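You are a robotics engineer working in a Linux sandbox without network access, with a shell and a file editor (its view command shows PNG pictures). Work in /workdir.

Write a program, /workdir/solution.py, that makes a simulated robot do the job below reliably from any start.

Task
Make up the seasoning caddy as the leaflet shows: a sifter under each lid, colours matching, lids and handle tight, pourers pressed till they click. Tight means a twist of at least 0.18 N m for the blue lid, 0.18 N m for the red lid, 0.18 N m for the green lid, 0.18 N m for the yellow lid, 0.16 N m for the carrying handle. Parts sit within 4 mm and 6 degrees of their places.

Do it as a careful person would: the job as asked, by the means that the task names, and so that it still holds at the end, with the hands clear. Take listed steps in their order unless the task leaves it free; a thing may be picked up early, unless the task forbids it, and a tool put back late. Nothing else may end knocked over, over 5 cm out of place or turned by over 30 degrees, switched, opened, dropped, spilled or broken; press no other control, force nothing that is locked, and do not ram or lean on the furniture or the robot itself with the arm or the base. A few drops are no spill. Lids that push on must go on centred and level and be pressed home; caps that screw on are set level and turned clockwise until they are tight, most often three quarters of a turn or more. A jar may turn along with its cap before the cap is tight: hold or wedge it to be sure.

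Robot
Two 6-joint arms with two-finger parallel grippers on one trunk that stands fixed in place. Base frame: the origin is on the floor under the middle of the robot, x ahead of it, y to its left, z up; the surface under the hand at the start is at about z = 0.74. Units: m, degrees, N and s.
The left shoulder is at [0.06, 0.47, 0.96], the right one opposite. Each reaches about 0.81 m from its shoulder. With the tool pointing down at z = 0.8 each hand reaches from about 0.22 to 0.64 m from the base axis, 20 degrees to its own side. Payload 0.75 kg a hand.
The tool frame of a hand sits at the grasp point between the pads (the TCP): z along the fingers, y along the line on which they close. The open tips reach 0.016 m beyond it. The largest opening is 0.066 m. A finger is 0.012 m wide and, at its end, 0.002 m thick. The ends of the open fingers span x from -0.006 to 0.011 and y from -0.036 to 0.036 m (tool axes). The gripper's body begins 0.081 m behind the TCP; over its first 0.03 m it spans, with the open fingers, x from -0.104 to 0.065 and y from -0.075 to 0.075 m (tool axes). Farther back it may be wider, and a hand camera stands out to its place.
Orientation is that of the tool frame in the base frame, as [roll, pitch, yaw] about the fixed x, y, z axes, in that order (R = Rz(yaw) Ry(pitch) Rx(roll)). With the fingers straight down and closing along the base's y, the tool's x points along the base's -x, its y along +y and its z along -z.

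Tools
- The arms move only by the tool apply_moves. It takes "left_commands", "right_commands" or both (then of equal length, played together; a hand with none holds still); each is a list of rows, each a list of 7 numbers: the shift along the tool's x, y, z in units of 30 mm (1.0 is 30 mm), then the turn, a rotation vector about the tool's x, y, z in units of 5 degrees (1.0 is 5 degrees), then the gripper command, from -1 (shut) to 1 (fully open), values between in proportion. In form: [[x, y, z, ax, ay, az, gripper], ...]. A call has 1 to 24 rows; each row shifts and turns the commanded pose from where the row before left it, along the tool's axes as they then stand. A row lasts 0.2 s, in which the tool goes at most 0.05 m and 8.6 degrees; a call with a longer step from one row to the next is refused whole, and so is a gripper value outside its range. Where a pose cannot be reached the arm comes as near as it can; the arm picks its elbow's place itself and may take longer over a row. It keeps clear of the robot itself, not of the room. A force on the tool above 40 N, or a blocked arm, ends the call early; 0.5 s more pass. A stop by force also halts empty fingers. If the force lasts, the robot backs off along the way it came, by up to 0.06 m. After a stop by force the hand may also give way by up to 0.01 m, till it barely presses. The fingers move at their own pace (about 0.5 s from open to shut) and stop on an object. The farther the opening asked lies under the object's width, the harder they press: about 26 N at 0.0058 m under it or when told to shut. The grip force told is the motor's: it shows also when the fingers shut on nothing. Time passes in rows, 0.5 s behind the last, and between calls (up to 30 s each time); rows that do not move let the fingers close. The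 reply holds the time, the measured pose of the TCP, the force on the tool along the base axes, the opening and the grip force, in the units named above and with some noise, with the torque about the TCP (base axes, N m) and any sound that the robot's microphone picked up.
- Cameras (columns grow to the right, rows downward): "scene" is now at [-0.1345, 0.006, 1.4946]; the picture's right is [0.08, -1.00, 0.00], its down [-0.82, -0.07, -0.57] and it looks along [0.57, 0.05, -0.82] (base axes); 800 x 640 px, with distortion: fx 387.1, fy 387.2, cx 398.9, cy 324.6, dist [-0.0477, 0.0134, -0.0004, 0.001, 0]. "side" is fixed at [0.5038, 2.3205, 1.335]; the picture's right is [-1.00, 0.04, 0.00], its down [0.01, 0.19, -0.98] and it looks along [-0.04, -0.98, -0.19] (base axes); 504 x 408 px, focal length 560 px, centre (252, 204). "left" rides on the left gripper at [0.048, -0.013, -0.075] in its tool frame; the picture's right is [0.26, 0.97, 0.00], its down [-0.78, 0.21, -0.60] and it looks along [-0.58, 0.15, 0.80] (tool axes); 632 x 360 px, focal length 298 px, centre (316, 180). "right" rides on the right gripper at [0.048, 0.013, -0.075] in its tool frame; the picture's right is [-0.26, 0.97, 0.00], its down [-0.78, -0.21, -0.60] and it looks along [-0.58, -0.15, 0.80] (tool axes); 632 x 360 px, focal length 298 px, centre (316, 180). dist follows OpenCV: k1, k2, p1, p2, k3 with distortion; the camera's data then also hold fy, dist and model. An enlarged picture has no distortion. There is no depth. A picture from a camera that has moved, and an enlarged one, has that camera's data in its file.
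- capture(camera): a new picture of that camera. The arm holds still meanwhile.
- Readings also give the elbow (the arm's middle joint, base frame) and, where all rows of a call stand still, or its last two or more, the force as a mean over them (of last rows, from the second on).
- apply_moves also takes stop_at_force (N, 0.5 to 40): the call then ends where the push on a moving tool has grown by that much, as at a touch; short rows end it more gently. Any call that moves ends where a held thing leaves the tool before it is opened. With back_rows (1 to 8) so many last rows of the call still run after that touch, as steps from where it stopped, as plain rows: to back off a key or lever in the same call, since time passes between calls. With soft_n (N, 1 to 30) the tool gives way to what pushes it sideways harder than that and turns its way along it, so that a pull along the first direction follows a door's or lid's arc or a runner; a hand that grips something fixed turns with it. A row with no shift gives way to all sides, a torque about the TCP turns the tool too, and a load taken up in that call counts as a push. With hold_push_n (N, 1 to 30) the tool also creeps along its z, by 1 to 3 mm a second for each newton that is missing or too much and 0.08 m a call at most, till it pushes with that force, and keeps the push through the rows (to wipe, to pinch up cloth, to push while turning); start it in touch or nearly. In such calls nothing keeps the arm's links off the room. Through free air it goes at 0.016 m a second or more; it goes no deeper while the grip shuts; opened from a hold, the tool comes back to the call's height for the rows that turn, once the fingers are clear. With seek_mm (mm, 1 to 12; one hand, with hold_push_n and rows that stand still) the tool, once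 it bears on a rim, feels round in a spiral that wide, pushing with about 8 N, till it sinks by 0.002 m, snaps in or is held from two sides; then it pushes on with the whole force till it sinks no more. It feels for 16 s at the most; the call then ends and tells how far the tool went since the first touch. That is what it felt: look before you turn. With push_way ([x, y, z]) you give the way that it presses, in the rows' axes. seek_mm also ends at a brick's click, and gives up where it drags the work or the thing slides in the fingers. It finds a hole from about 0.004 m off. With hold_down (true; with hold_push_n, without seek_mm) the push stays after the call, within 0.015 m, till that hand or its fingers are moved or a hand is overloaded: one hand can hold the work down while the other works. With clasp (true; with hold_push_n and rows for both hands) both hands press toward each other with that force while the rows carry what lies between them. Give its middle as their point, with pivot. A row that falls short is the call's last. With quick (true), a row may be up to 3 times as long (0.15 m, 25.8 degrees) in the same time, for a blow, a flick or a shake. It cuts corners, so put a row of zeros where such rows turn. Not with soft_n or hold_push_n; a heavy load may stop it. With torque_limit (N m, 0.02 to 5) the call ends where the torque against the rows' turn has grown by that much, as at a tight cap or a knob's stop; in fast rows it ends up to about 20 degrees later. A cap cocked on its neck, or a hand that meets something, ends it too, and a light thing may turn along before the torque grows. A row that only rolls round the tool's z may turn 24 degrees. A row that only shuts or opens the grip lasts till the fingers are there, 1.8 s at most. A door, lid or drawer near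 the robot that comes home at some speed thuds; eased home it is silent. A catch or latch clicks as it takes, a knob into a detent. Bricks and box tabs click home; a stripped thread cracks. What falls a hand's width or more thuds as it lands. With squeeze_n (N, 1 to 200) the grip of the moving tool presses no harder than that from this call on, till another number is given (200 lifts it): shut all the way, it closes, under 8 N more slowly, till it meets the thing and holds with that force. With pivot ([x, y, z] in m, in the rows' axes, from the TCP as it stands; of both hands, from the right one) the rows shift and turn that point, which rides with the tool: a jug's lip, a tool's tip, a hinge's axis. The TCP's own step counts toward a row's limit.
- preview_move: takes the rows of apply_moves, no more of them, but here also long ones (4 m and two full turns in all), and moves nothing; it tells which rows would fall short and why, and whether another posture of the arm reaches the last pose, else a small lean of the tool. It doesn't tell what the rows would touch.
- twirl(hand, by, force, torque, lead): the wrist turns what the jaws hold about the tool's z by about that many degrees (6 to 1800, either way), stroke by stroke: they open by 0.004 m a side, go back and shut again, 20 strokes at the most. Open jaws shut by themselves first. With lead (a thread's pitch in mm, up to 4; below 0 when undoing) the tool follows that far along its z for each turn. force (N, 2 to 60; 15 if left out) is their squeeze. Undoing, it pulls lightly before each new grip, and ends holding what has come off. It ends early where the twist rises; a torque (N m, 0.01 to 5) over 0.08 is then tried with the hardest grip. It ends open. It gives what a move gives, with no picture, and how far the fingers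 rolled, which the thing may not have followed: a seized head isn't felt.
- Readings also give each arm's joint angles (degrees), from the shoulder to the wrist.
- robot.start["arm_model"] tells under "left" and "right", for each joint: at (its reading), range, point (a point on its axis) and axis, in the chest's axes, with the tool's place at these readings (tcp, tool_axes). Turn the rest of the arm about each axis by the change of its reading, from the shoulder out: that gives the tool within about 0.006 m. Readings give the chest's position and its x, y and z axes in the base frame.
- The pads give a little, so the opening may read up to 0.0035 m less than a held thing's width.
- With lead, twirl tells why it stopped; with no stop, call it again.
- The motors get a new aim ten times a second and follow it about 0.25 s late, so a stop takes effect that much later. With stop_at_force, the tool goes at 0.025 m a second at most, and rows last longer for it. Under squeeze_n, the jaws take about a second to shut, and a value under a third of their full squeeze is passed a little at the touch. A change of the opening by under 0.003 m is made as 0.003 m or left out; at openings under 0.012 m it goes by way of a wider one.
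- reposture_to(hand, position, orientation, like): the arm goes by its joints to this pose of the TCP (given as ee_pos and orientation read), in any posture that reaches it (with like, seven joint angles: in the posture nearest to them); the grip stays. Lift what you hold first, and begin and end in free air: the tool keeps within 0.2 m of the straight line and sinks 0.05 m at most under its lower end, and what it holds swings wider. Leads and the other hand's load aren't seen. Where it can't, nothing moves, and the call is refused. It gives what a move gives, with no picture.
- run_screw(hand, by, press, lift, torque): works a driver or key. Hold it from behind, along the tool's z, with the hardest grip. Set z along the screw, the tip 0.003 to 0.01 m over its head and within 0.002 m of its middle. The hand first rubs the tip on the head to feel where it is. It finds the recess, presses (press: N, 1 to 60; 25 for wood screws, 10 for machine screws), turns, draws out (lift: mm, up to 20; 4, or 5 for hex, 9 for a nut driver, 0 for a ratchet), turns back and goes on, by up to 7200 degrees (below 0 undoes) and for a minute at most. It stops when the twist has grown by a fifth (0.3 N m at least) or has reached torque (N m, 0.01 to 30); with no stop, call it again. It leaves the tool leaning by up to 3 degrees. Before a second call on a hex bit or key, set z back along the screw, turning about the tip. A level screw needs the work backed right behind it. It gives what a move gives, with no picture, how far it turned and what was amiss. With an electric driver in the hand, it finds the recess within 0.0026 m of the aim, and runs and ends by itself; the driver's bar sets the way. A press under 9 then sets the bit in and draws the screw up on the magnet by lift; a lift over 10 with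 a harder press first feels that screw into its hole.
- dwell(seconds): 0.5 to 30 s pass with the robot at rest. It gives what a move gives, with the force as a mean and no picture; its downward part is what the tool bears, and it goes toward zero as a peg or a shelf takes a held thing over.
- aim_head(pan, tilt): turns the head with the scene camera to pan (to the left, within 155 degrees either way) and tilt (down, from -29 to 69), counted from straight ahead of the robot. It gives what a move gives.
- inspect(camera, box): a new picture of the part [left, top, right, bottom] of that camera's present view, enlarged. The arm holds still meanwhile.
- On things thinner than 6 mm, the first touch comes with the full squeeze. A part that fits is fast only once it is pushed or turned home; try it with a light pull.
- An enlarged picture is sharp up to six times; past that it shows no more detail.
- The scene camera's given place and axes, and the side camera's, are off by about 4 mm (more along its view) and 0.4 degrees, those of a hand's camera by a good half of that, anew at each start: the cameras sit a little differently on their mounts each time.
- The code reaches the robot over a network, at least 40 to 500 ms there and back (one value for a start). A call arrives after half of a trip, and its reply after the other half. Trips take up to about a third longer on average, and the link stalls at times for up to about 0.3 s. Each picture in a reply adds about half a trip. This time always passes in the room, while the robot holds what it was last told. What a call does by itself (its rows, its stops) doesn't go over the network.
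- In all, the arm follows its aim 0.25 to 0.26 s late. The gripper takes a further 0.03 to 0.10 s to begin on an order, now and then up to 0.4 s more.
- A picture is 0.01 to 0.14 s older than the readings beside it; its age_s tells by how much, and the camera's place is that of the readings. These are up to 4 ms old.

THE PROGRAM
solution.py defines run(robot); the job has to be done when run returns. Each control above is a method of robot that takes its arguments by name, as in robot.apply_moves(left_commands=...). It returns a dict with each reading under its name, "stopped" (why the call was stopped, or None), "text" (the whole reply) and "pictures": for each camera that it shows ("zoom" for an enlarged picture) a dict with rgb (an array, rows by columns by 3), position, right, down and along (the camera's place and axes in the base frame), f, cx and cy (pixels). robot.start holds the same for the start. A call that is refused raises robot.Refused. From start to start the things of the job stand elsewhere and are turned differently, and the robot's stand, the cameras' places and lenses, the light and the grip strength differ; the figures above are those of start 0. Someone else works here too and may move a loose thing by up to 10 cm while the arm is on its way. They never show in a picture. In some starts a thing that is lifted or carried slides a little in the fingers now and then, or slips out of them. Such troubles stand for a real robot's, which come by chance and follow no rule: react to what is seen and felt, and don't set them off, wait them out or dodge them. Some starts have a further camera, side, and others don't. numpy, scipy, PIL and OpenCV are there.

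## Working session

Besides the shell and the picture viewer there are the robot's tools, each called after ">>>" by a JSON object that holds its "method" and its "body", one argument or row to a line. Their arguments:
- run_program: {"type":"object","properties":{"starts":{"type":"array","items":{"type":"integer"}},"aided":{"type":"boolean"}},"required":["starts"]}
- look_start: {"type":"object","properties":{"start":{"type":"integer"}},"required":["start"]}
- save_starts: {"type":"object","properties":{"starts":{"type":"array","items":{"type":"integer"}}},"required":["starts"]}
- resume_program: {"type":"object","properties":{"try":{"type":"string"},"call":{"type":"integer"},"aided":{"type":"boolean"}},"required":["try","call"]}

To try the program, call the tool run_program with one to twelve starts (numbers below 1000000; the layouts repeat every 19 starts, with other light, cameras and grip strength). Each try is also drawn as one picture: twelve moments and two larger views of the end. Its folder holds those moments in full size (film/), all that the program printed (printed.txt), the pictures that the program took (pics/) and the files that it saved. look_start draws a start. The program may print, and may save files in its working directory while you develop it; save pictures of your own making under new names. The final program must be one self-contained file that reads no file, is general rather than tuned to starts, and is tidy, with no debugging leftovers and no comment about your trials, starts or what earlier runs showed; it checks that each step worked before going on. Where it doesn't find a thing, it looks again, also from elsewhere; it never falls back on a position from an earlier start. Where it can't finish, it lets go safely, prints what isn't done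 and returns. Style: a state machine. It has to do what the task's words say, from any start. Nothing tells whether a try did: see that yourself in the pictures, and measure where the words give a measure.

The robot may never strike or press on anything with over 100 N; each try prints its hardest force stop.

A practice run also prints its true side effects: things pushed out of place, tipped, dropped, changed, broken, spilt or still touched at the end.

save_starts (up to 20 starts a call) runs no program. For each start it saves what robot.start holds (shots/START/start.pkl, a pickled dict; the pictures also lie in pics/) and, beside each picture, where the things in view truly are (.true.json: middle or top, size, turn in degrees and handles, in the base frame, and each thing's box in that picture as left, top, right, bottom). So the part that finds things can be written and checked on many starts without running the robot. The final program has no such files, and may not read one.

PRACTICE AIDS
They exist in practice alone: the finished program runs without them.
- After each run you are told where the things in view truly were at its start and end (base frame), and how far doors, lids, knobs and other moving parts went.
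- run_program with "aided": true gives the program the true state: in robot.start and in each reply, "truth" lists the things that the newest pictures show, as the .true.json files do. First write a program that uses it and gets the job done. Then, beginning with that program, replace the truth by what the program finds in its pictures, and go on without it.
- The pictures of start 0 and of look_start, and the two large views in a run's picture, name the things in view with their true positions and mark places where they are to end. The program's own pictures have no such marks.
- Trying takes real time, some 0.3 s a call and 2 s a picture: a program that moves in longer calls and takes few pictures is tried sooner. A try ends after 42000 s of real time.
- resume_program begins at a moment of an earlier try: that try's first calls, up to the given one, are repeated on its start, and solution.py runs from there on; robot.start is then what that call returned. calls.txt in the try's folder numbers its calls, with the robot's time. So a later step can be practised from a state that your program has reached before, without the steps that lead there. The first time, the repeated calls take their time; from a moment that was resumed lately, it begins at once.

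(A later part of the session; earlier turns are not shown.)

```bash
cd /workdir && cat src/50_hand* src/55_world*
```

```text
# ---------------------------------------------------------------- hands

def box(xs, ys, zs, step=0.012):
    """Points that fill the faces of a box."""
    axes = [np.linspace(a, b, int(np.ceil((b - a) / step)) + 1) for a, b in (xs, ys, zs)]
    points = np.array(list(itertools.product(*axes)))
    return points[np.any((points == points.min(0)) | (points == points.max(0)), 1)]


TIP = 0.016
FINGER_X = 0.0025
# A finger's sections from its tip up: height over the tip, half its width, and where its two faces lie.
FINGER = np.array([[0.0, 0.0052, 0.0, 0.002], [0.052, 0.0215, 0.0045, 0.019], [0.063, 0.031, 0.0055, 0.023],
                   [0.095, 0.024, 0.008, 0.023]])
BODY = np.vstack([box((-0.024, 0.024), (-0.076, 0.076), (-0.104, -0.077)),
                  box((-0.035, 0.03), (-0.032, 0.032), (-0.23, -0.104)),
                  box((-0.037, 0.027), (-0.024, 0.024), (-0.014, 0.014)) @ rot_y(-27 * DEG) + [-0.072, 0, -0.126],
                  box((0.024, 0.066), (-0.026, 0.026), (-0.097, -0.071))])


def finger_points(opening, side):
    """Points on the edges and faces of one finger, in the tool frame."""
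    heights = np.r_[np.arange(0, 0.03, 0.003), np.arange(0.03, FINGER[-1, 0], 0.008)]
    half, *faces = (np.interp(heights, FINGER[:, 0], FINGER[:, k]) for k in (1, 2, 3))
    return np.vstack([np.stack([FINGER_X + x * half, side * (opening / 2 + face), TIP - heights], 1)
                      for x in (-1, 0, 1) for face in faces])


@functools.cache
def fingers(opening):
    return np.vstack([finger_points(opening, 1), finger_points(opening, -1)])


class Hand(Arm):
    """An arm with its camera."""

    def __init__(self, robot, name):
        super().__init__(robot, name)
        self.gain = None
        self.sightings = []
        self.held = self.grasp = None
        self.mishaps = []
        self.picture_offset = self.pose_in(robot.start["pictures"][name])[0] - chain(self.q)[0]
        self.rest = self.solve(np.array([0.22, -0.66 * self.side, 1.05]), hand_axes(-50 * DEG * self.side))

    def body(self, q):
        """Points on the gripper's body and under the forearm, at these joint readings."""
        p, R = self.pose(q)
        joints = self.shoulder + chain(q)[2]
        return np.vstack([p + BODY @ R.T, np.linspace(joints[2], p - TOOL * R[:, 2], 20) - 0.05 * UP])

    def points(self, q, opening):
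        """Points on the whole hand and on what it holds."""
        p, R = self.pose(q)
        load = self.held.rings(0.012).reshape(-1, 3) if self.held else np.zeros((0, 3))
        return np.vstack([self.body(q), p + np.vstack([fingers(opening), load]) @ R.T])

    # -- camera

    def pose_in(self, picture):
        """The tool's pose from the shoulder, as the motors told it when the picture was taken."""
        view = View(picture)
        R = view.R @ self.lens_axes.T
        return view.p - R @ self.lens - self.shoulder, R

    def look(self):
        picture = self.robot.capture(camera=self.name)["pictures"][self.name]
        p, R = self.pose_in(picture)
        q = inverse(p - self.picture_offset, R, self.q)
        self.q = self.q if q is None else q
        if self.gain is None:
            self.gain = ROOM_GREY / np.percentile(picture["rgb"].reshape(-1, 3), 60, axis=0)
        view = View(picture, self.camera(), self.gain)
        self.hide_fingers(view)
        return view

    def hide_fingers(self, view):
        p, R = self.pose()
        for side in (1, -1):
            points = finger_points(self.width + 0.002, side)
            view.hide(p + points[points[:, 2] > -0.03] @ R.T, 2)
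            view.hide(p + points[(points[:, 2] < -0.02) & (points[:, 2] > -0.06)] @ R.T, 2)

    def hide_in(self, view):
        p, R = self.pose()
        self.hide_fingers(view)
        view.hide(p + BODY[BODY[:, 2] > -0.15] @ R.T, 4)

    def frames(self, q, point):
        """Whether a point lies well inside the camera's picture at these joint readings."""
        place, axes = self.camera(q)
        ray = (point - place) @ axes
        return bool(np.all(np.abs(ray[:2]) < ray[2] * np.array([0.8, 0.45])))

    def sighting_poses(self, caddy, count):
        """Joint readings from which the camera sees the caddy, as unlike one another as can be."""
        random = np.random.default_rng(0)
        corners = caddy.place(np.array([[x, y, 0] for x in (-0.11, 0.11) for y in (-0.05, 0.05)]))
        lens, axes = self.mount()
        body = BODY[::7]
        toward = bearing(caddy.p - self.shoulder)
        options = []
        for _ in range(6000):
            way, tilt, roll = random.uniform([-1.5, -10 * DEG, -1.6], [1.5, 35 * DEG, 1.6])
            R = hand_axes(toward + way, tilt) @ rot_z(roll)
            sight = unit((R @ axes) @ [*random.uniform([-0.35, -0.25], [0.35, 0.1]), 1])
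            p = caddy.p - random.uniform(0.24, 0.42) * sight - R @ lens
            points = p + body @ R.T
            if p[2] < 0.92 or p[2] > 1.08 or p[0] < 0.25 or points[:, 0].max() > caddy.p[0] + 0.08:
                continue
            q = self.solve(p, R, margin=8 * DEG)
            if q is not None and abs(q[3]) < 60 * DEG:
                def rays(c):
                    place, turn = self.camera(q, c)
                    return (unit(corners - place) @ turn).ravel()
                c = self.calibration
                options.append((q, np.stack([rays(c + step) - rays(c) for step in np.diag(CALIBRATION_SPREAD)], 1)))
                if len(options) == 120:
                    break
        info, chosen = 1e-6 * np.eye(len(CALIBRATION_SPREAD)), []
        for _ in range(min(count, len(options))):
            q, J = options.pop(int(np.argmax([np.linalg.slogdet(info + J.T @ J)[1] for _, J in options])))
            info += J.T @ J
            chosen.append(q)
        tour = [self.q]
        while chosen:
            tour.append(chosen.pop(int(np.argmin([np.abs(q - tour[-1]).max() for q in chosen]))))
        return tour[1:]

    def sight(self, caddy):
        """Adds a view of the caddy, whose place is known, to the calibration. False if it is not made out."""
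        view = self.look()
        for _ in range(1 if self.sightings else 2):
            seen, _ = search_caddy(view, caddy.p, 0.08, caddy.yaw + np.arange(-12, 13, 2) * DEG)
            if not self.sightings:
                self.gain = BAMBOO / seen.colour(view)
                view.rgb = view.raw * np.float32(self.gain)
        view = view.moved(np.r_[0, 0, caddy.yaw - seen.yaw, caddy.p - seen.p], seen.p)
        view, edges, share = register(view, caddy)
        if share < 0.6 or len(edges[0]) < 120:
            return False
        self.sightings.append((self.q, view, edges))
        self.refit()
        return True

    def calibrate(self, caddy):
        """Looks at the caddy, whose place is known, from several poses, and goes back to rest."""
        self.sightings = []
        for q in self.sighting_poses(caddy, 8):
            self.swing(q)
            self.sight(caddy)
        self.swing(self.rest)
        if len(self.sightings) < 6 or self.refit() > 0.6:
            raise Trouble(f"the {self.name} hand's views of the caddy do not agree")
        self.gain = BAMBOO / np.median([caddy.colour(view) for _, view, _ in self.sightings], 0)

    def refit(self):
        """Fits the calibration to all sightings. Returns the scatter that is left, in pixels."""
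        def residual(c):
            data = []
            for q, view, edges in self.sightings:
                view.p, view.R = self.camera(q, c)
                data.append(misfit(view, *edges))
            return np.concatenate(data), 3 * c / CALIBRATION_SPREAD
        self.calibration = gauss_newton(residual, self.calibration, 3)[0]
        return residual(self.calibration)[0].std()

    # -- moves

    def run(self, qs, **options):
        """Follows these joint readings to their end."""
        if qs is None:
            raise Trouble(f"the {self.name} hand cannot reach")
        stopped = qs and self.follow(qs, **options)
        if stopped:
            raise Trouble(f"the {self.name} hand was stopped: {stopped}")

    def move(self, p, R=None, step=0.03, **options):
        qs = self.line(p, R, step)
        self.run(qs and [self.sparing_waist(q, self.working_point(self.pose(q))) for q in qs], **options)

    def settle(self, p, R):
        """Moves to a pose near by, and again while the joints come to rest too far from it."""
        for slack in (1.0, 1.2, 1.5, 2.0, 2.0):
            self.move(p, R, step=0.012)
            off = self.working_point(self.pose()) - self.working_point((p, R))
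            if norm(off[:2]) < 0.0008 * slack and abs(off[2]) < 0.0015 * slack:
                break

    def working_point(self, pose):
        return self.carried(pose).p if self.held else pose[0]

    def parked(self):
        return np.abs(self.q - self.rest).max() < 5 * DEG

    def rise(self, height):
        """Goes straight up by this height, or as much of it as the arm reaches."""
        for share in (1.0, 0.75, 0.5, 0.25):
            qs = self.line(self.pose()[0] + share * height * UP)
            if qs:
                return self.run(qs)

    def ease(self):
        """Stops pushing and twisting, where it stands."""
        self.follow([self.q], free=False)

    def close_on(self, width, **options):
        """Shuts the fingers, and checks that they have met something of this width."""
        self.grip(0.0, **options)
        if not width - 0.0045 < self.width < width + 0.002:
            raise Trouble(f"the {self.name} hand's fingers stopped at {1000 * self.width:.1f} mm, not {1000 * width:.1f}")

    def release(self, opening):
        self.held = None
        self.grip(opening)

    def twist(self):
        """The clockwise torque that the wrist's roll puts on an upright axis, the joint's friction included."""
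        axis = self.pose()[1][:, 2]
        return self.torque @ axis / axis[2]

    def stroke(self, run, cap, push, limit):
        """Goes back to the first of a run of stances, grips a cap, turns it through them and lets go.

        With a limit, it turns by some 20 degrees at a time, till the twist has twice been over that.
        Returns how often it was.
        """
        grasp = run[0].grasp
        qs = self.path([(grasp_point(cap, grasp, stance.R), stance.R) for stance in run], run[0].q)
        self.run(qs and qs[:np.argmin(norm(qs - self.q))][::-1])
        self.settle(*self.pose(qs[0]))
        self.close_on(width_at(cap, grasp.height))
        over = 0
        for rows in np.array_split(qs[1:], max(1, round(swept(run) / (20 * DEG))) if limit else 1):
            self.run(list(rows), force=-push * UP, free=False)
            over += bool(limit and self.twist() > limit)
            if over == 2:
                break
        self.ease()
        self.release(run[0].opening)
        return over

    def withdraw(self):
        """Stops pushing, lets go of all but a part that it carries, and rises."""
        self.ease()
        if not self.held and self.opening < self.width + 0.002:
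            self.grip(min(self.width + 0.012, OPEN))
        self.rise(0.05 if self.held else 0.08)

    # -- what it holds

    def take(self, part, grasp):
        """Closes the fingers on a part; they draw it to the middle between them."""
        self.close_on(width_at(part, grasp.height))
        held = part.into(*self.pose())
        self.held = held.posed(held.at(grasp.height) * [1, 0, 1], held.axis * [1, 0, 1], grasp.height)
        self.grasp = grasp

    def carried(self, pose=None):
        """The held part, where it is with the tool at this pose."""
        return self.held.out_of(*(pose or self.pose()))

    def has_load(self):
        return self.width > width_at(self.held, self.grasp.height) - 0.008

    def check_load(self):
        if not self.has_load():
            raise Trouble(f"the {self.held} has left the {self.name} hand")

    def see_load(self, view):
        """Finds out from a view how the held part now lies in the fingers. False if it has slid or turned in them."""
        self.check_load()
        (p, R), last, height = self.pose(), self.carried(), self.grasp.height
        across = np.cross(last.axis, R[:, 1])
        # A part that hangs straight down slides along its axis; one that was picked up lying, any way.
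        spread = np.array([0.004, 0.003, 4 * DEG] if last.kind in LYING else [0.004, 0.0012, 2 * DEG])

        def toll(shifts, turn):
            """How much plainer the part must show for such a slide to be believed."""
            off = np.hypot(np.hypot(shifts @ last.axis / spread[0], shifts @ across / spread[1]), turn / spread[2])
            return 0.02 * off + 0.08 * np.clip(off - 0.4, 0, 0.6)

        shifts = level_grid((-0.018, -0.009), (0.0091, 0.0091), 0, 0.0015).reshape(-1, 3) @ [last.axis, across, 0 * UP]
        turns = np.arange(-24, 25, 3) * DEG
        poses = [last.turned(rot(turn * R[:, 1]), height) for turn in turns]
        scores = np.array([pose.contrast(view, shifts, 0.0012, 2) - toll(shifts, turn) for pose, turn in zip(poses, turns)])
        starts = [last]
        for _ in range(4):
            k, j = np.unravel_index(scores.argmax(), scores.shape)
            starts.append(poses[k].shifted(shifts[j]))
            scores[np.ix_(np.abs(turns - turns[k]) < 4 * DEG, norm(shifts - shifts[j]) < 0.003)] = -1
        fits = [fit_part([view], start, R * [0.0015, 0.0007, 0.0015], R * DEG, (0.002, 0.001, 0.001))[0] for start in starts]
        part = max(fits, key=lambda fit: fit.clarity(view) - toll(fit.at(height) - last.at(height),
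                                                                  angle_between(fit.axis, last.axis)))
        if part.clarity(view) < FAINT:
            raise Trouble(f"the {self.held} is not made out in the {self.name} hand")
        self.held = part.into(p, R)
        return norm(part.at(height) - last.at(height)) < 0.004 and angle_between(part.axis, last.axis) < 4 * DEG

    def placing(self, foot, near, axis=UP):
        """The tool pose nearest to the axes `near` that puts the held part's foot there, along this axis."""
        R = between(near @ self.held.axis, axis) @ near
        return foot - R @ self.held.p, R


# ---------------------------------------------------------------- the table as last seen

SPICES = ("blue", "red", "green", "yellow")
SAUCES = ("black", "orange")
# Each part with its site on the caddy, in the leaflet's order.
ASSEMBLY = ([(Part("jar", c), c) for c in SPICES] + [(Part("sifter", "white"), c) for c in SPICES]
            + [(Part("lid", c), c) for c in SPICES] + [(Part("cruet", c), c) for c in SAUCES]
            + [(Part("pourer", c), c) for c in SAUCES] + [(Part("holder", "steel"), "steel"), (Part("handle", "wood"), "stud")])
# How each kind of part is seated: on which other kind, and the height of its foot over the wells' floors
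# where it enters its seat, where it rests in it, and where it is home.
Seat = namedtuple("Seat", "base entry rest home")
SEATS = {
    "jar": Seat(None, WELL_DEPTH, 0.0, 0.0),
    "cruet": Seat(None, WELL_DEPTH, 0.0, 0.0),
    "holder": Seat(None, WELL_DEPTH, 0.0, 0.0),
    "sifter": Seat("jar", 0.070, 0.064, 0.064),
    "lid": Seat("jar", 0.074, 0.060, 0.0536),
    "pourer": Seat("cruet", 0.104, 0.0965, 0.0956),
    "handle": Seat(None, 0.030, 0.020, 0.015),
}
SLEEVE = (0.097, 0.069)
# The plate that the arms stand on.
PLATE_FRONT, PLATE_TOP = 0.19, 0.836


def step_name(part, site):
    return f"sifter on the {site} jar" if part.kind == "sifter" else str(part)


class World:
    """What stands on the table: the boards, the loose parts, and the parts on the caddy."""

    def __init__(self, caddy):
        self.caddy = caddy
        self.leaflet = self.edge = None
        self.trays = {}
        self.loose = []
        self.fitted = {}

    @property
    def missing(self):
        """The parts whose place is not known."""
        wanted, found = (Counter((part.kind, part.colour) for part in parts)
                         for parts in ([part for part, _ in ASSEMBLY], self.parts()))
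        return [Part(*key) for key in (wanted - found).elements()]

    def fit(self, part, site):
        self.fitted[part.kind, site] = part.into(self.caddy.p, self.caddy.R)

    def on_caddy(self, kind, site):
        return self.fitted[kind, site].out_of(self.caddy.p, self.caddy.R)

    def seat(self, part, site, height):
        """A part upright over its seat, with its foot at this height over the wells' floors."""
        point, base = self.caddy.site(site, height), SEATS[part.kind].base
        return part.posed(at_height(self.on_caddy(base, site).p, point[2]) if base else point)

    def sleeve(self):
        return Part("sleeve", "steel", at_height(self.trays["right"].at(*SLEEVE), TRAY_FLOOR))

    def parts(self):
        return self.loose + [self.on_caddy(*key) for key in self.fitted]

    def before(self, part, eye):
        """The parts beside this one that lie nearer to an eye."""
        return [other for other in self.parts()
                if norm((other.middle - part.middle)[:2]) > 0.015 and norm(other.middle - eye) < norm(part.middle - eye)]

    def floor(self, points):
        """The points of the table or of a tray that lie straight under these."""
        points = np.array(points, float)
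        points[..., 2] = np.where(np.any([tray.outside(points) < 0 for tray in self.trays.values()], 0), TRAY_FLOOR, TABLE)
        return points

    def floor_round(self, point, reach):
        return self.floor(level_grid(point[:2] - reach, point[:2] + reach, TABLE, 0.003).reshape(-1, 3))


class Relief:
    """The heights of all that stands on the table, on a grid."""

    CELL, LOW = 0.002, np.array([0.0, -0.9])
    GRID = level_grid(LOW, (1.0, 0.9), TABLE, CELL)

    def __init__(self, world, without=(), caddy=True):
        heights = np.where(self.GRID[..., 0] < PLATE_FRONT, PLATE_TOP, TABLE).astype(np.float32)
        self.trays = list(world.trays.values())
        for tray in self.trays:
            outside = tray.outside(self.GRID)
            heights[outside < 0] = Tray.LEVEL
            heights[outside < -RIM - 0.001] = TRAY_FLOOR
        behind, aside = np.moveaxis(world.leaflet.local(self.GRID)[..., :2], -1, 0)
        slope = np.minimum((behind + 0.006) / LEAFLET_SLOPE[0], Leaflet.LENGTH) * LEAFLET_SLOPE[2]
        heights = np.maximum(heights, np.float32(TABLE + slope * (np.abs(aside) < Leaflet.WIDTH / 2 + 0.005)))
        parts = [world.sleeve()] + [part for part in world.loose if part not in without]
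        if caddy:
            heights[world.caddy.outside(self.GRID) < 0] = TOP
            parts += [world.on_caddy(*key) for key in world.fitted if key not in without]
            parts.append(Part("stud", "steel", world.caddy.site("stud", WELL_DEPTH)))
        slices = [np.vstack(pair) for part in parts for pair in itertools.pairwise(part.rings(0.006, 24))]
        layer = np.zeros_like(heights)
        for points in sorted(slices, key=lambda points: points[:, 2].max()):
            hull = cv2.convexHull(np.int32(np.rint((points[:, 1::-1] - self.LOW[::-1]) / self.CELL)))
            cv2.fillConvexPoly(layer, hull, points[:, 2].max())
        self.grown = {0: np.maximum(heights, layer)}

    def cells(self, points):
        index = np.rint((points[..., :2] - self.LOW) / self.CELL).astype(int)
        return tuple(np.clip(index[..., k], 0, self.GRID.shape[k] - 1) for k in (0, 1))

    def under(self, points, margin):
        """The height of the tallest thing within a margin of each point, seen from above."""
        size = round(margin / self.CELL)
        if size not in self.grown:
            y, x = np.ogrid[-size:size + 1, -size:size + 1]
            self.grown[size] = cv2.dilate(self.grown[0], np.uint8(x * x + y * y <= size * size + 1))
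        return self.grown[size][self.cells(points)]

    def clears(self, points, margin, above=0.001):
        return bool(np.all(points[..., 2] > self.under(points, margin) + above))

    def past_rim(self, point, points):
        """How far the low ones among these points reach past the middle of a tray's rim, seen from a point."""
        low = points[points[:, 2] < Tray.LEVEL + 0.002]
        return max(np.max((tray.outside(low) + RIM / 2) * -np.sign(tray.outside(point)), initial=-1.0) for tray in self.trays)

    def bare_room(self, height):
        """For each cell, how far off the nearest thing higher than this is; below zero inside one."""
        bare = np.uint8(self.grown[0] <= height)
        return self.CELL * (cv2.distanceTransform(bare, cv2.DIST_L2, 5) - cv2.distanceTransform(1 - bare, cv2.DIST_L2, 5))
```

```bash
cd /workdir && cat src/60_plan* src/70_eye*
```

```text
# ---------------------------------------------------------------- planning

# How a part is gripped: at which heights along it, how far the fingertips reach past its axis there,
# and at which angles in degrees between the fingers and that axis. The best choices come first.
Grip = namedtuple("Grip", "heights overlap angles")
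GRIPS = {
    "jar": Grip((0.043,), 0.008, (20, 30, 40, 10, 0)),
    "cruet": Grip((0.062,), 0.008, (20, 30, 40, 10, 0)),
    "holder": Grip((0.045,), 0.008, (20, 30, 40, 10, 0)),
    "sifter": Grip((0.007,), 0.0035, (0, 10, 20, 30, 40, -20, -35)),
    "lid": Grip((0.014, 0.0175), 0.008, (0, 10, 20, 30, 40, -20, -35)),
    "pourer": Grip((0.016,), 0.005, (30, 45, 20, 55, 65, 75, 90, -45, -55, -65)),
    "handle": Grip((0.133,), 0.008, (-70, -60, -80, -90, -100, 0, 10)),
}
# Further grips that serve to move a part to another spot.
RELAY_GRIPS = GRIPS | {"handle": Grip((0.09, 0.11, 0.06, 0.035), 0.004, (90, 75, 105, 60, 120, -90, -75, -105, -60, -120))}
JAR_HOLD = Grip((0.027,), 0.007, (50, 57, 64))
TURNS = {"lid": Grip((0.014,), 0.008, (0, 10, 20, 30)), "handle": Grip((0.134,), 0.008, (0, 10, 20))}
PRESS = Grip((0.022,), 0.0, (0, 10, 20, 30))
TIGHTEN = Grip((0.016,), 0.007, (20, 30, 40))
# Walls beside the caddy's wells that the fingers can pinch: middle, direction and thickness.
Wall = namedtuple("Wall", "x y yaw width")
WALLS = [Wall(x, -0.038, 90 * DEG, 0.0236) for x in (0.0, -0.072, 0.072)] + [Wall(0.05, 0.0656, 0.0, 0.0188)]
# Where both hands reach all of the caddy: near the robot, lengthwise, its jars toward the right hand.
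WORK_POSE, WORK_LEEWAY = np.array([0.38, 0.08, -8 * DEG]), np.array([0.025, 0.025, 6 * DEG])

Grasp = namedtuple("Grasp", "height overlap angle")
Stance = namedtuple("Stance", "cost hand grasp p R q opening")


def grasps(grip):
    return [Grasp(height, grip.overlap, angle * DEG) for height in grip.heights for angle in grip.angles]


def grasp_point(part, grasp, R):
    """Where the TCP lies when the tool, with the axes R, grips the part so."""
    return part.at(grasp.height) - R @ [FINGER_X, 0, TIP - grasp.overlap]


def clearance(part, stance):
    """How far a hand must rise from a stance for its fingertips to be well over the part."""
    return part.rings()[..., 2].max() + 0.018 - (stance.p + TIP * stance.R[:, 2])[2]


def grasp_axes(part, grasp, spin):
    frame = np.eye(3) if part.upright else rot_z(bearing(part.axis)) @ rot_y(np.pi / 2)
    return between(frame[:, 2], part.axis) @ frame @ hand_axes(spin, grasp.angle)


def strain(q):
    """What speaks against a posture: an arm near its stretch, and a wrist near its limits."""
    limits = np.r_[q[2] - 45 * DEG, q[4] - 22 * DEG, 112 * DEG - q[4], 70 * DEG - abs(q[3]), 140 * DEG - abs(q[5])]
    return np.maximum(-limits, 0) @ [0.15, 0.15, 0.1, 0.02, 0.02] / DEG


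def crowding(relief, points, margins=(0.012, 0.008, 0.006, 0.004, 0.002), costs=(0, 0.3, 0.8, 2, 6)):
    """What speaks against having these points where they are; infinite if they touch something."""
    return next((cost for margin, cost in zip(margins, costs) if relief.clears(points, margin)), np.inf)


def finger_crowding(relief, point, points):
    """The crowding of fingers that grip at a point. Where there is no other way, they may brush a tray's rim."""
    past = relief.past_rim(point, points)
    cost = crowding(relief, points) if past < 0 else np.inf
    if cost == np.inf and -0.006 < past < RIM / 2 and points[:, 2].min() > TRAY_FLOOR + 0.002:
        return 12 + 1000 * past + crowding(relief, np.maximum(points, (-1, -1, Tray.LEVEL + 0.002)))
    return cost


def stance_at(hand, relief, part, grasp, R, rise, near=WRIST_DOWN):
    """The stance in which a hand with the axes R grips a part and can rise straight up; None if it cannot."""
    p, R = hand.placing(part.p, R, part.axis) if hand.held else (grasp_point(part, grasp, R), R)
    q = hand.solve(p, R, near, 2 * DEG)
    top = None if q is None else hand.solve(p + rise * UP, R, q, 0.5 * DEG)
    if top is None:
        return None
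    cost = strain(q) + crowding(relief, hand.body(q) - 0.005 * UP, (0.024, 0.016, 0.01), (0, 0.5, 2))
    cost += 3 * sum(alike(R, axes) for axes in hand.mishaps)
    width = width_at(part, grasp.height)
    best = (np.inf, None)
    for gap, penalty in ((0.016, 0), (0.011, 0.6), (0.007, 2)):
        if cost + penalty < best[0]:
            points = p + fingers(width + gap) @ R.T + 0.001 * UP
            best = min(best, (cost + penalty + finger_crowding(relief, part.at(grasp.height), points), width + gap),
                       key=lambda option: option[0])
    return Stance(best[0], hand, grasp, p, R, q, best[1]) if best[1] else None


@functools.lru_cache(maxsize=200)
def stances(hand, relief, part, grasp, rise, step=10 * DEG):
    """The stances for a grasp all round a part, best first."""
    found = []
    for spin in np.arange(0, 2 * np.pi, step):
        R = grasp_axes(part, grasp, spin)
        # Fingers that close level, or nearly, keep a lying part from rolling away.
        roll = abs(np.arcsin(R[2, 1]))
        stance = roll < 35 * DEG and (part.upright or R[2, 2] < 0) and stance_at(hand, relief, part, grasp, R, rise)
        if stance:
            found.append(stance._replace(cost=stance.cost + 4 * roll + 0.2 * abs(stance.q[5])))
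    return sorted(found, key=lambda stance: stance.cost)


def awkwardness(grip, grasp):
    """What speaks against a grasp wherever it is made: how far down it stands among the grip's choices."""
    return 0.4 * grip.angles.index(round(grasp.angle / DEG)) + 0.8 * grip.heights.index(grasp.height)


def plan_pick(hands, relief, part, grip):
    """Stances in which to take hold of a part, best first."""
    found = [stance._replace(cost=stance.cost + awkwardness(grip, grasp))
             for hand in hands for grasp in grasps(grip) for stance in stances(hand, relief, part, grasp, 0.04)[:2]]
    return sorted(found, key=lambda stance: stance.cost)


def plan_transfer(hands, relief, part, target, grips=GRIPS):
    """The cost and the pair of stances that best pick a part up and set it down as target; or None."""
    best = (np.inf, None, None)
    for pick in plan_pick(hands, relief, part, grips[part.kind]):
        for place in stances(pick.hand, relief, target, pick.grasp, 0.035)[:4] if pick.cost < best[0] else []:
            cost = pick.cost + place.cost + 0.2 * norm(place.q - pick.q)
            best = min(best, (cost, pick, place), key=lambda option: option[0])
    return best if best[1] else None


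def free_spots(world, relief, part, toward):
    """The part set down on bare, flat places, those nearest to a point first."""
    front = world.edge.p[0] + 0.05
    floor = world.floor(level_grid((front, -0.5), (0.6, 0.7), TABLE, 0.04).reshape(-1, 3))
    rooms = {z: relief.bare_room(z + 0.001) for z in (TABLE, TRAY_FLOOR)}
    for point in floor[np.argsort(norm(floor - at_height(toward, TABLE)))]:
        for spot in resting_poses(part, point, np.arange(0, 360, 60) * DEG):
            core = np.linspace(spot.p, spot.at(spot.height), 8)
            if rooms[point[2]][relief.cells(core)].min() > part.radius + 0.018 and core[:, 0].min() > front - 0.001:
                yield spot


def plan_relay(world, hands, relief, part, target):
    """The cost and the stances of a transfer to a spot from which a hand can seat the part, and that spot; or None."""
    options = []
    for giver in hands:
        toward = np.array([0.38, (giver.shoulder[1] + target.p[1]) / 2])
        spots = free_spots(world, relief, part, toward) if plan_pick([giver], relief, part, RELAY_GRIPS[part.kind]) else []
        for spot in itertools.islice(spots, 30):
            second = plan_transfer(hands, relief, spot, target)
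            first = second and plan_transfer([giver], relief, part, spot, RELAY_GRIPS)
            if first:
                options.append((first[0] + second[0], *first[1:], spot))
    return min(options, key=lambda option: option[0], default=None)


def sweeps(hand, relief, part, grasp, step):
    """Runs of stances in which a hand turns an upright part clockwise, by a step from each to the next."""
    runs = []
    for spin in np.arange(0, -4 * np.pi, -step):
        last = runs[-1][-1].q if runs and runs[-1] else WRIST_DOWN
        stance = stance_at(hand, relief, part, grasp, grasp_axes(part, grasp, spin), 0.025, last)
        if stance and runs and (not runs[-1] or np.abs(stance.q - last).max() < 3 * step):
            runs[-1].append(stance)
        else:
            runs.append([])
    return [run for run in runs if len(run) > 1]


def swept(run):
    """The angle through which a run of stances turns."""
    return sum(norm(rot_vector(b.R @ a.R.T)) for a, b in itertools.pairwise(run))


def plan_stroke(hands, relief, part):
    """The longest easy run of stances that turns a part clockwise; or None."""
    best = (0.0, None)
    for hand, grasp in itertools.product(hands, grasps(TURNS[part.kind])):
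        for run in sweeps(hand, relief, part, grasp, 7.5 * DEG):
            worth = (len(run) - 1) / (4 + np.mean([stance.cost for stance in run]))
            best = max(best, (worth, run), key=lambda option: option[0])
    return best[1]


def gap_between(a, b, opening_a, opening_b):
    """The least distance between two hands in these stances."""
    first, second = (s.hand.points(s.q, opening) for s, opening in ((a, opening_a), (b, opening_b)))
    return cKDTree(first).query(second, distance_upper_bound=0.05)[0].min()


def plan_tightening(hands, relief, jar, lid):
    """A stance that holds a jar, a short run of stances in which the other hand turns its lid, and the cost."""
    best = (np.inf, None, None)
    width = 2 * jar.radius
    for holder, turner in itertools.permutations(hands):
        holds = [stance for grasp in grasps(JAR_HOLD) for stance in stances(holder, relief, jar, grasp, 0.055, 4 * DEG)[:8]]
        runs = [run[k:k + 5] for grasp in grasps(TIGHTEN) if holds
                for run in sweeps(turner, relief, lid, grasp, 5 * DEG) for k in range(len(run) - 4)]
        runs = {(run[0].grasp, round(run[0].q[5], 3)): run for run in runs}.values()
        pairs = [(hold.cost + np.mean([stance.cost for stance in run]), hold, run) for hold in holds for run in runs]
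        for cost, hold, run in sorted(pairs, key=lambda pair: pair[0]):
            if cost >= best[0]:
                break
            if unit(hold.R[:2, 2]) @ unit(run[2].R[:2, 2]) < -0.7:
                gap = min(gap_between(hold, stance, width, stance.opening) for stance in (run[0], run[-1]))
                cost += 400 * max(0.02 - gap, 0) if gap > 0.008 else np.inf
                best = min(best, (cost, hold, run), key=lambda option: option[0])
    return best if best[1] else None


def raised(hand, q, z):
    """Joint readings with the TCP lifted to this height, drawn toward the shoulder as far as that needs."""
    p, R = hand.pose(q)
    outward = heading(q[0])
    options = (hand.solve(at_height(p, z) - back * outward, R, q) for back in np.arange(0, 0.2, 0.005))
    return q if z <= p[2] else next((found for found in options if found is not None), None)


def viewpoint(relief, stance, point, height):
    """Joint readings at least this high over a stance from which the camera sees a point well; or None."""
    hand, lean = stance.hand, rot_vector(between(-UP, stance.R[:, 2]))
    for less, z, share in itertools.product((0, 0.4, 0.8), height + np.arange(0, 0.12, 0.012), (1.0, 0.6, 0.0)):
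        p, R = stance.p + z * UP, rot(-less * lean) @ stance.R
        # The point is to show midway between the fingers, and not beyond their tips.
        x, y, _ = (point - p) @ R
        shift = np.linalg.lstsq(R[:2, :2].T, [share * max(x + 0.008, 0), y], rcond=0.2)[0]
        q = hand.solve(p + np.r_[shift, 0], R, stance.q)
        if q is not None and hand.frames(q, point) and relief.clears(hand.points(q, OPEN), 0.008, 0.008):
            return q
    return None


def plan_lookouts(world, hand):
    """Spots all over a hand's half of the table, each with joint readings from which its camera sees it."""
    found = []
    for y, x in itertools.product(-hand.side * np.array([0.0, 0.2, 0.4, 0.6]), (0.34, 0.58)):
        spot = np.array([x, y + world.caddy.p[1] / 2, TABLE])
        lens, axes = hand.mount()
        for tilt in (-20, -10, 0, 15):
            R = hand_axes(bearing(spot - hand.shoulder), tilt * DEG)
            q = hand.solve(spot - 0.36 * R @ axes @ unit([0, -0.15, 1]) - R @ lens, R, margin=3 * DEG)
            if q is not None:
                found.append((spot, q))
                break
    return found


def plan_route(hand, relief, start, end, opening, others=None):
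    """Joint readings to pass, up, across and down, that keep a hand and its load clear of things; or None."""
    tree = None if others is None else cKDTree(others)

    def gap(points):
        return np.inf if tree is None else tree.query(points, distance_upper_bound=0.05)[0].min()

    def passable(a, b, margin, above):
        count = int(max(norm(hand.pose(a)[0] - hand.pose(b)[0]) / 0.012, np.abs(a - b).max() / (5 * DEG))) + 2
        for q in np.linspace(a, b, count)[1:-1]:
            points = hand.points(q, opening)
            if not relief.clears(points, margin, above) or gap(points) < least_gap:
                return False
            if hand.held and hand.held.kind in ("jar", "cruet", "holder"):
                if hand.carried(hand.pose(q)).axis[2] < np.cos(14 * DEG):
                    return False
        return True

    least_gap = min(0.03, *(0.8 * gap(hand.points(q, opening)) for q in (start, end)))
    low, high = sorted(hand.pose(q)[0][2] for q in (start, end))
    for z in np.arange(low, max(high, 1.1), 0.025):
        a, b = raised(hand, start, z), raised(hand, end, z)
        if a is not None and b is not None and passable(a, b, 0.016, 0.015):
            if passable(start, a, 0.002, 0.0) and passable(b, end, 0.002, 0.0):
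                return [start, a, b, end]
    return None


def work_cost(world, x, y, yaw):
    """What speaks against working on the caddy at these poses: distance from WORK_POSE, and overhang."""
    off = np.stack([x - WORK_POSE[0], y - WORK_POSE[1], wrap(yaw - WORK_POSE[2])], -1) / WORK_LEEWAY
    front = x - np.abs(np.cos(yaw)) * Caddy.HALF[0] - np.abs(np.sin(yaw)) * Caddy.HALF[1]
    return np.sum(off * off, -1) + (np.maximum(world.edge.p[0] - front, 0) / 0.025) ** 4


def plan_slide(world):
    """Poses through which the caddy slides to where it is best worked on; None if it stands well enough."""
    here = world.caddy.state
    if work_cost(world, *here) < 1.5:
        return None
    steps = np.array([0.01, 0.01, 5 * DEG])
    counts = np.array([41, 41, 72])
    index = np.indices(counts).reshape(3, -1).T
    poses = here + (index - counts // 2) * steps
    rim = np.array([row[0] for row in rectangle_edges(Caddy.HALF, 0.015)] + list(box(*zip(-Caddy.HALF, Caddy.HALF), (0, 0), 1)))
    relief = Relief(world, caddy=False)
    bare = relief.bare_room(TABLE + 0.002)
    room = np.empty(len(poses))
    for k, yaw in enumerate(poses[:counts[2], 2]):
        room[k::counts[2]] = bare[relief.cells(poses[k::counts[2], None] + rim @ rot_z(yaw).T)].min(1)
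    room = np.minimum(room, poses[:, 0] - world.edge.p[0] - 0.06)
    toll = 1 + 8 * np.exp(-np.maximum(room, -0.01) / 0.005)
    start = np.ravel_multi_index(counts // 2, counts)
    usable = room >= min(0.003, room[start] - 0.002)
    links = []
    for move in itertools.product((-1, 0, 1), repeat=3):
        a = np.nonzero(usable)[0]
        to = index[a] + move
        b = np.ravel_multi_index(to.T, counts, mode=("clip", "clip", "wrap"))
        keep = usable[b] & (a != b)
        links.append(((toll[a] + toll[b])[keep] * norm(move * steps * [1, 1, 0.13]), a[keep], b[keep]))
    length, a, b = (np.concatenate(column) for column in zip(*links))
    way, before = csgraph.dijkstra(csr_matrix((length, (a, b)), (len(poses),) * 2), indices=start, return_predecessors=True)
    cost = work_cost(world, *poses.T) + 200 * np.maximum(0.02 - room, 0)
    goal = np.argmin(cost + 3 * way)
    if cost[start] < cost[goal] + 1.5:
        return None
    path = [goal]
    while path[-1] != start:
        path.append(before[path[-1]])
    path = poses[path[::-1]]
    path[:, 2] = np.unwrap(path[:, 2])
    path[1:-1] = (path[:-2] + path[1:-1] + path[2:]) / 3
    return [Caddy(*pose) for pose in path]


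def pinch_pose(caddy, wall, flip, angle):
    R = hand_axes(caddy.yaw + wall.yaw + flip, angle)
    return caddy.at(wall.x, wall.y, -0.003) - R @ [FINGER_X, 0, TIP - 0.0055], R


def plan_pinch(world, hands, path):
    """The hand and the pinch that take the caddy farthest along a path, and how many of its poses that is."""
    around, loaded = Relief(world, caddy=False), Relief(world)
    best = (0.0, None, None, 0)
    for hand, wall, flip, angle in itertools.product(hands, WALLS, (0, np.pi), np.array([0, 12, 24, 36]) * DEG):
        qs = []
        for caddy in path:
            p, R = pinch_pose(caddy, wall, flip, angle)
            q = hand.solve(p, R, qs[-1] if qs else WRIST_DOWN, 2 * DEG)
            if q is None or hand.solve(p + 0.04 * UP, R, q) is None or not around.clears(hand.body(q), 0.016, 0.008):
                break
            qs.append(q)
        if len(qs) > min(3, len(path) - 1) and loaded.clears(hand.points(qs[0], wall.width + 0.016) + 0.012 * UP, 0.004):
            worth = len(qs) / (4 + 50 * np.hypot(wall.x, wall.y) + 3 * angle + np.mean([strain(q) for q in qs]))
            best = max(best, (worth, hand, (wall, flip, angle), len(qs)), key=lambda option: option[0])
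    return best[1:]


# ---------------------------------------------------------------- the scene camera

WORK_AREA = np.array([0.47, 0.07])
SIDES = {"left": 1, "right": -1}
USUAL_SIDE = {"jar": "left", "cruet": "left", "pourer": "left", "holder": "left",
              "sifter": "right", "lid": "right", "handle": "right"}


def turned(kind, x, y, degrees):
    return [kind(x, y, angle * DEG) for angle in degrees]


def fit_caddy(world, view, covering=(), reaches=(0.004, 0.002, 0.001)):
    """The caddy fitted to a view, starting from where it was; None if it is not there."""
    caddy, share = fit_board(view.without([*world.parts(), *covering]), world.caddy, reaches)
    return caddy if share > 0.65 else None


def follow_caddy(world, view, covering=()):
    """Brings the caddy's pose up to date from a view, if that shows enough of it. False if it is not made out."""
    last = world.caddy
    if last.in_sight(view.without([*world.parts(), *covering])) < 50:
        return True
    found = fit_caddy(world, view, covering)
    if found is None:
        world.caddy = search_caddy(view.without(covering), last.p, 0.13, last.yaw + np.arange(-60, 61, 2) * DEG)[0]
        found = fit_caddy(world, view, covering, (0.008, 0.006, 0.004, 0.002, 0.001))
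    world.caddy = found or last
    return found is not None


def refind(world, view, part, reach):
    """A resting part as a view shows it, within reach of where it was; None if it is not there."""
    view = view.without(world.before(part, view.p))
    found = refine_resting(view, part, reach, np.arange(-3, 4) * (2 if part.kind == "handle" else 10) * DEG)
    if part.kind == "pourer":
        # From one side a standing pourer looks much like a lying one, so each view judges that anew.
        found = likeliest(view, [found, find_resting(view, part, world.floor_round(part.mark, 0.018))])
    return found if found.plainness(view) > PLAIN else None


def find_missing(world, view, parts, around, reach):
    """Looks for these missing parts on the floor round a point, and notes those that the view shows."""
    view = view.without(world.parts())
    view.hide(world.caddy.place(box(*zip(-Caddy.HALF, Caddy.HALF), (TABLE - TOP, 0), 1)), 2)
    view.hide(world.leaflet.edges(view.p)[0][0], 3)
    view.hide(np.vstack([world.edge.place(box((0, 0), (-1, 1), (0, 0), 0.1)),
                         box((0, PLATE_FRONT), (-1, 1), (TABLE, PLATE_TOP), 0.1)]), 2)
    floor = world.floor_round(around, reach)
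    floor = floor[(world.caddy.outside(floor) > 0.005) & (world.edge.local(floor)[:, 0] > -0.01)]
    for part in parts:
        for other in world.loose:
            floor = floor[~other.holds(floor + 0.008 * UP, BULK[other.kind], 0.008)]
        fits = [find_resting(view, part, floor)]
        if part.kind == "handle":
            fits.append(fit_part([view], part.posed(world.sleeve().p), 0.003 * np.eye(3), np.diag([2, 2, 0]) * DEG,
                                 (0.005, 0.003, 0.002, 0.001))[0])
        found = likeliest(view, fits)
        if found and found.match(view) > SURE[part.kind]:
            found.hide_in(view)
            world.loose.append(found)


class Eye:
    """The scene camera, set right by its first view of the caddy."""

    def __init__(self, robot):
        self.robot = robot
        self.wide = self.pose = self.gain = None

    def tile(self, xs, ys, zs=(TABLE, TABLE)):
        """An enlarged view of a box."""
        pixels = self.wide.project(box(xs, ys, zs, 1))
        frame = [*np.maximum(pixels.min(0), 0), *np.minimum(pixels.max(0), self.wide.size)]
        picture = self.robot.inspect(camera="scene", box=[float(v) for v in frame])["pictures"]["zoom"]
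        return View(picture, self.pose, self.gain)

    def middle(self, y):
        return self.tile((0.2, 0.76), (y - 0.22, y + 0.22))

    def beside(self, y):
        return self.tile((0.25, 0.7), (y - 0.21, y + 0.21), (TABLE, TABLE + 0.06))

    def find_caddy(self):
        for pan in (8, -10, 26):
            self.robot.aim_head(pan=pan, tilt=50)
            picture = self.robot.capture(camera="scene")["pictures"]["scene"]
            self.pose, self.wide = None, View(picture, gain=ROOM_GREY / np.median(picture["rgb"].reshape(-1, 3), 0))
            caddy = search_caddy(self.wide, WORK_AREA, 0.25, np.arange(0, 360, 3) * DEG)[0]
            self.gain = BAMBOO / caddy.colour(self.wide)
            view = self.middle(caddy.p[1])
            caddy = fit_board(view, caddy, (0.008, 0.006, 0.004, 0.002))[0]
            view, _, share = register(view, caddy)
            if share > 0.7:
                self.pose = view.p, view.R
                self.wide = View(picture, self.pose, self.gain)
                return caddy
        raise Trouble("the caddy is nowhere to be seen")

    def first_survey(self):
        """Finds the caddy, the trays, the leaflet and the table's edge."""
        world = World(self.find_caddy())
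        for side, sign in SIDES.items():
            y = world.caddy.p[1] + 0.31 * sign
            view = self.beside(y)
            world.trays[side] = fit_board(view, search(view, turned(Tray, 0.48, y, range(-8, 9, 2)), 0.09, 0.005, 2)[0])[0]
        x, y = np.mean([tray.p[:2] for tray in world.trays.values()], 0)
        leaflet = search(self.wide, turned(Leaflet, x + 0.2, y, range(-12, 13, 2)), (0.12, 0.15), 0.007)[0]
        world.leaflet = fit_board(self.wide, leaflet, (0.008, 0.005))[0]
        world.edge = search(self.wide, turned(TableEdge, x - 0.22, y, np.arange(-3, 3.1, 0.5)), (0.06, 0), 0.003)[0]
        return world

    def survey(self, world, sides):
        """Brings the caddy and the loose parts on these sides of it up to date."""
        y = np.mean([tray.p[1] for tray in world.trays.values()])
        areas = {side: (self.beside(world.trays[side].p[1]), world.trays[side].p) for side in sides}
        areas["middle"] = self.middle(y), np.array([WORK_AREA[0], y])
        if not follow_caddy(world, areas["middle"][0]):
            raise Trouble("the caddy is not made out")
        for part in sorted(world.loose, key=lambda part: part.p[0]):
            view, centre = min(areas.values(), key=lambda area: abs(area[1][1] - part.p[1]))
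            if abs(centre[1] - part.p[1]) < 0.21:
                world.loose.remove(part)
                hidden = part.in_sight(view.without(world.before(part, view.p))) < 0.5 * part.in_sight(view)
                found = part if hidden else refind(world, view, part, 0.006)
                world.loose += [found] if found else []
        for usual in (True, False):
            for side, (view, centre) in areas.items():
                parts = [part for part in world.missing if (USUAL_SIDE[part.kind] == side) == usual]
                find_missing(world, view, sorted(parts, key=lambda part: list(USUAL_SIDE).index(part.kind)), centre, 0.25)
```

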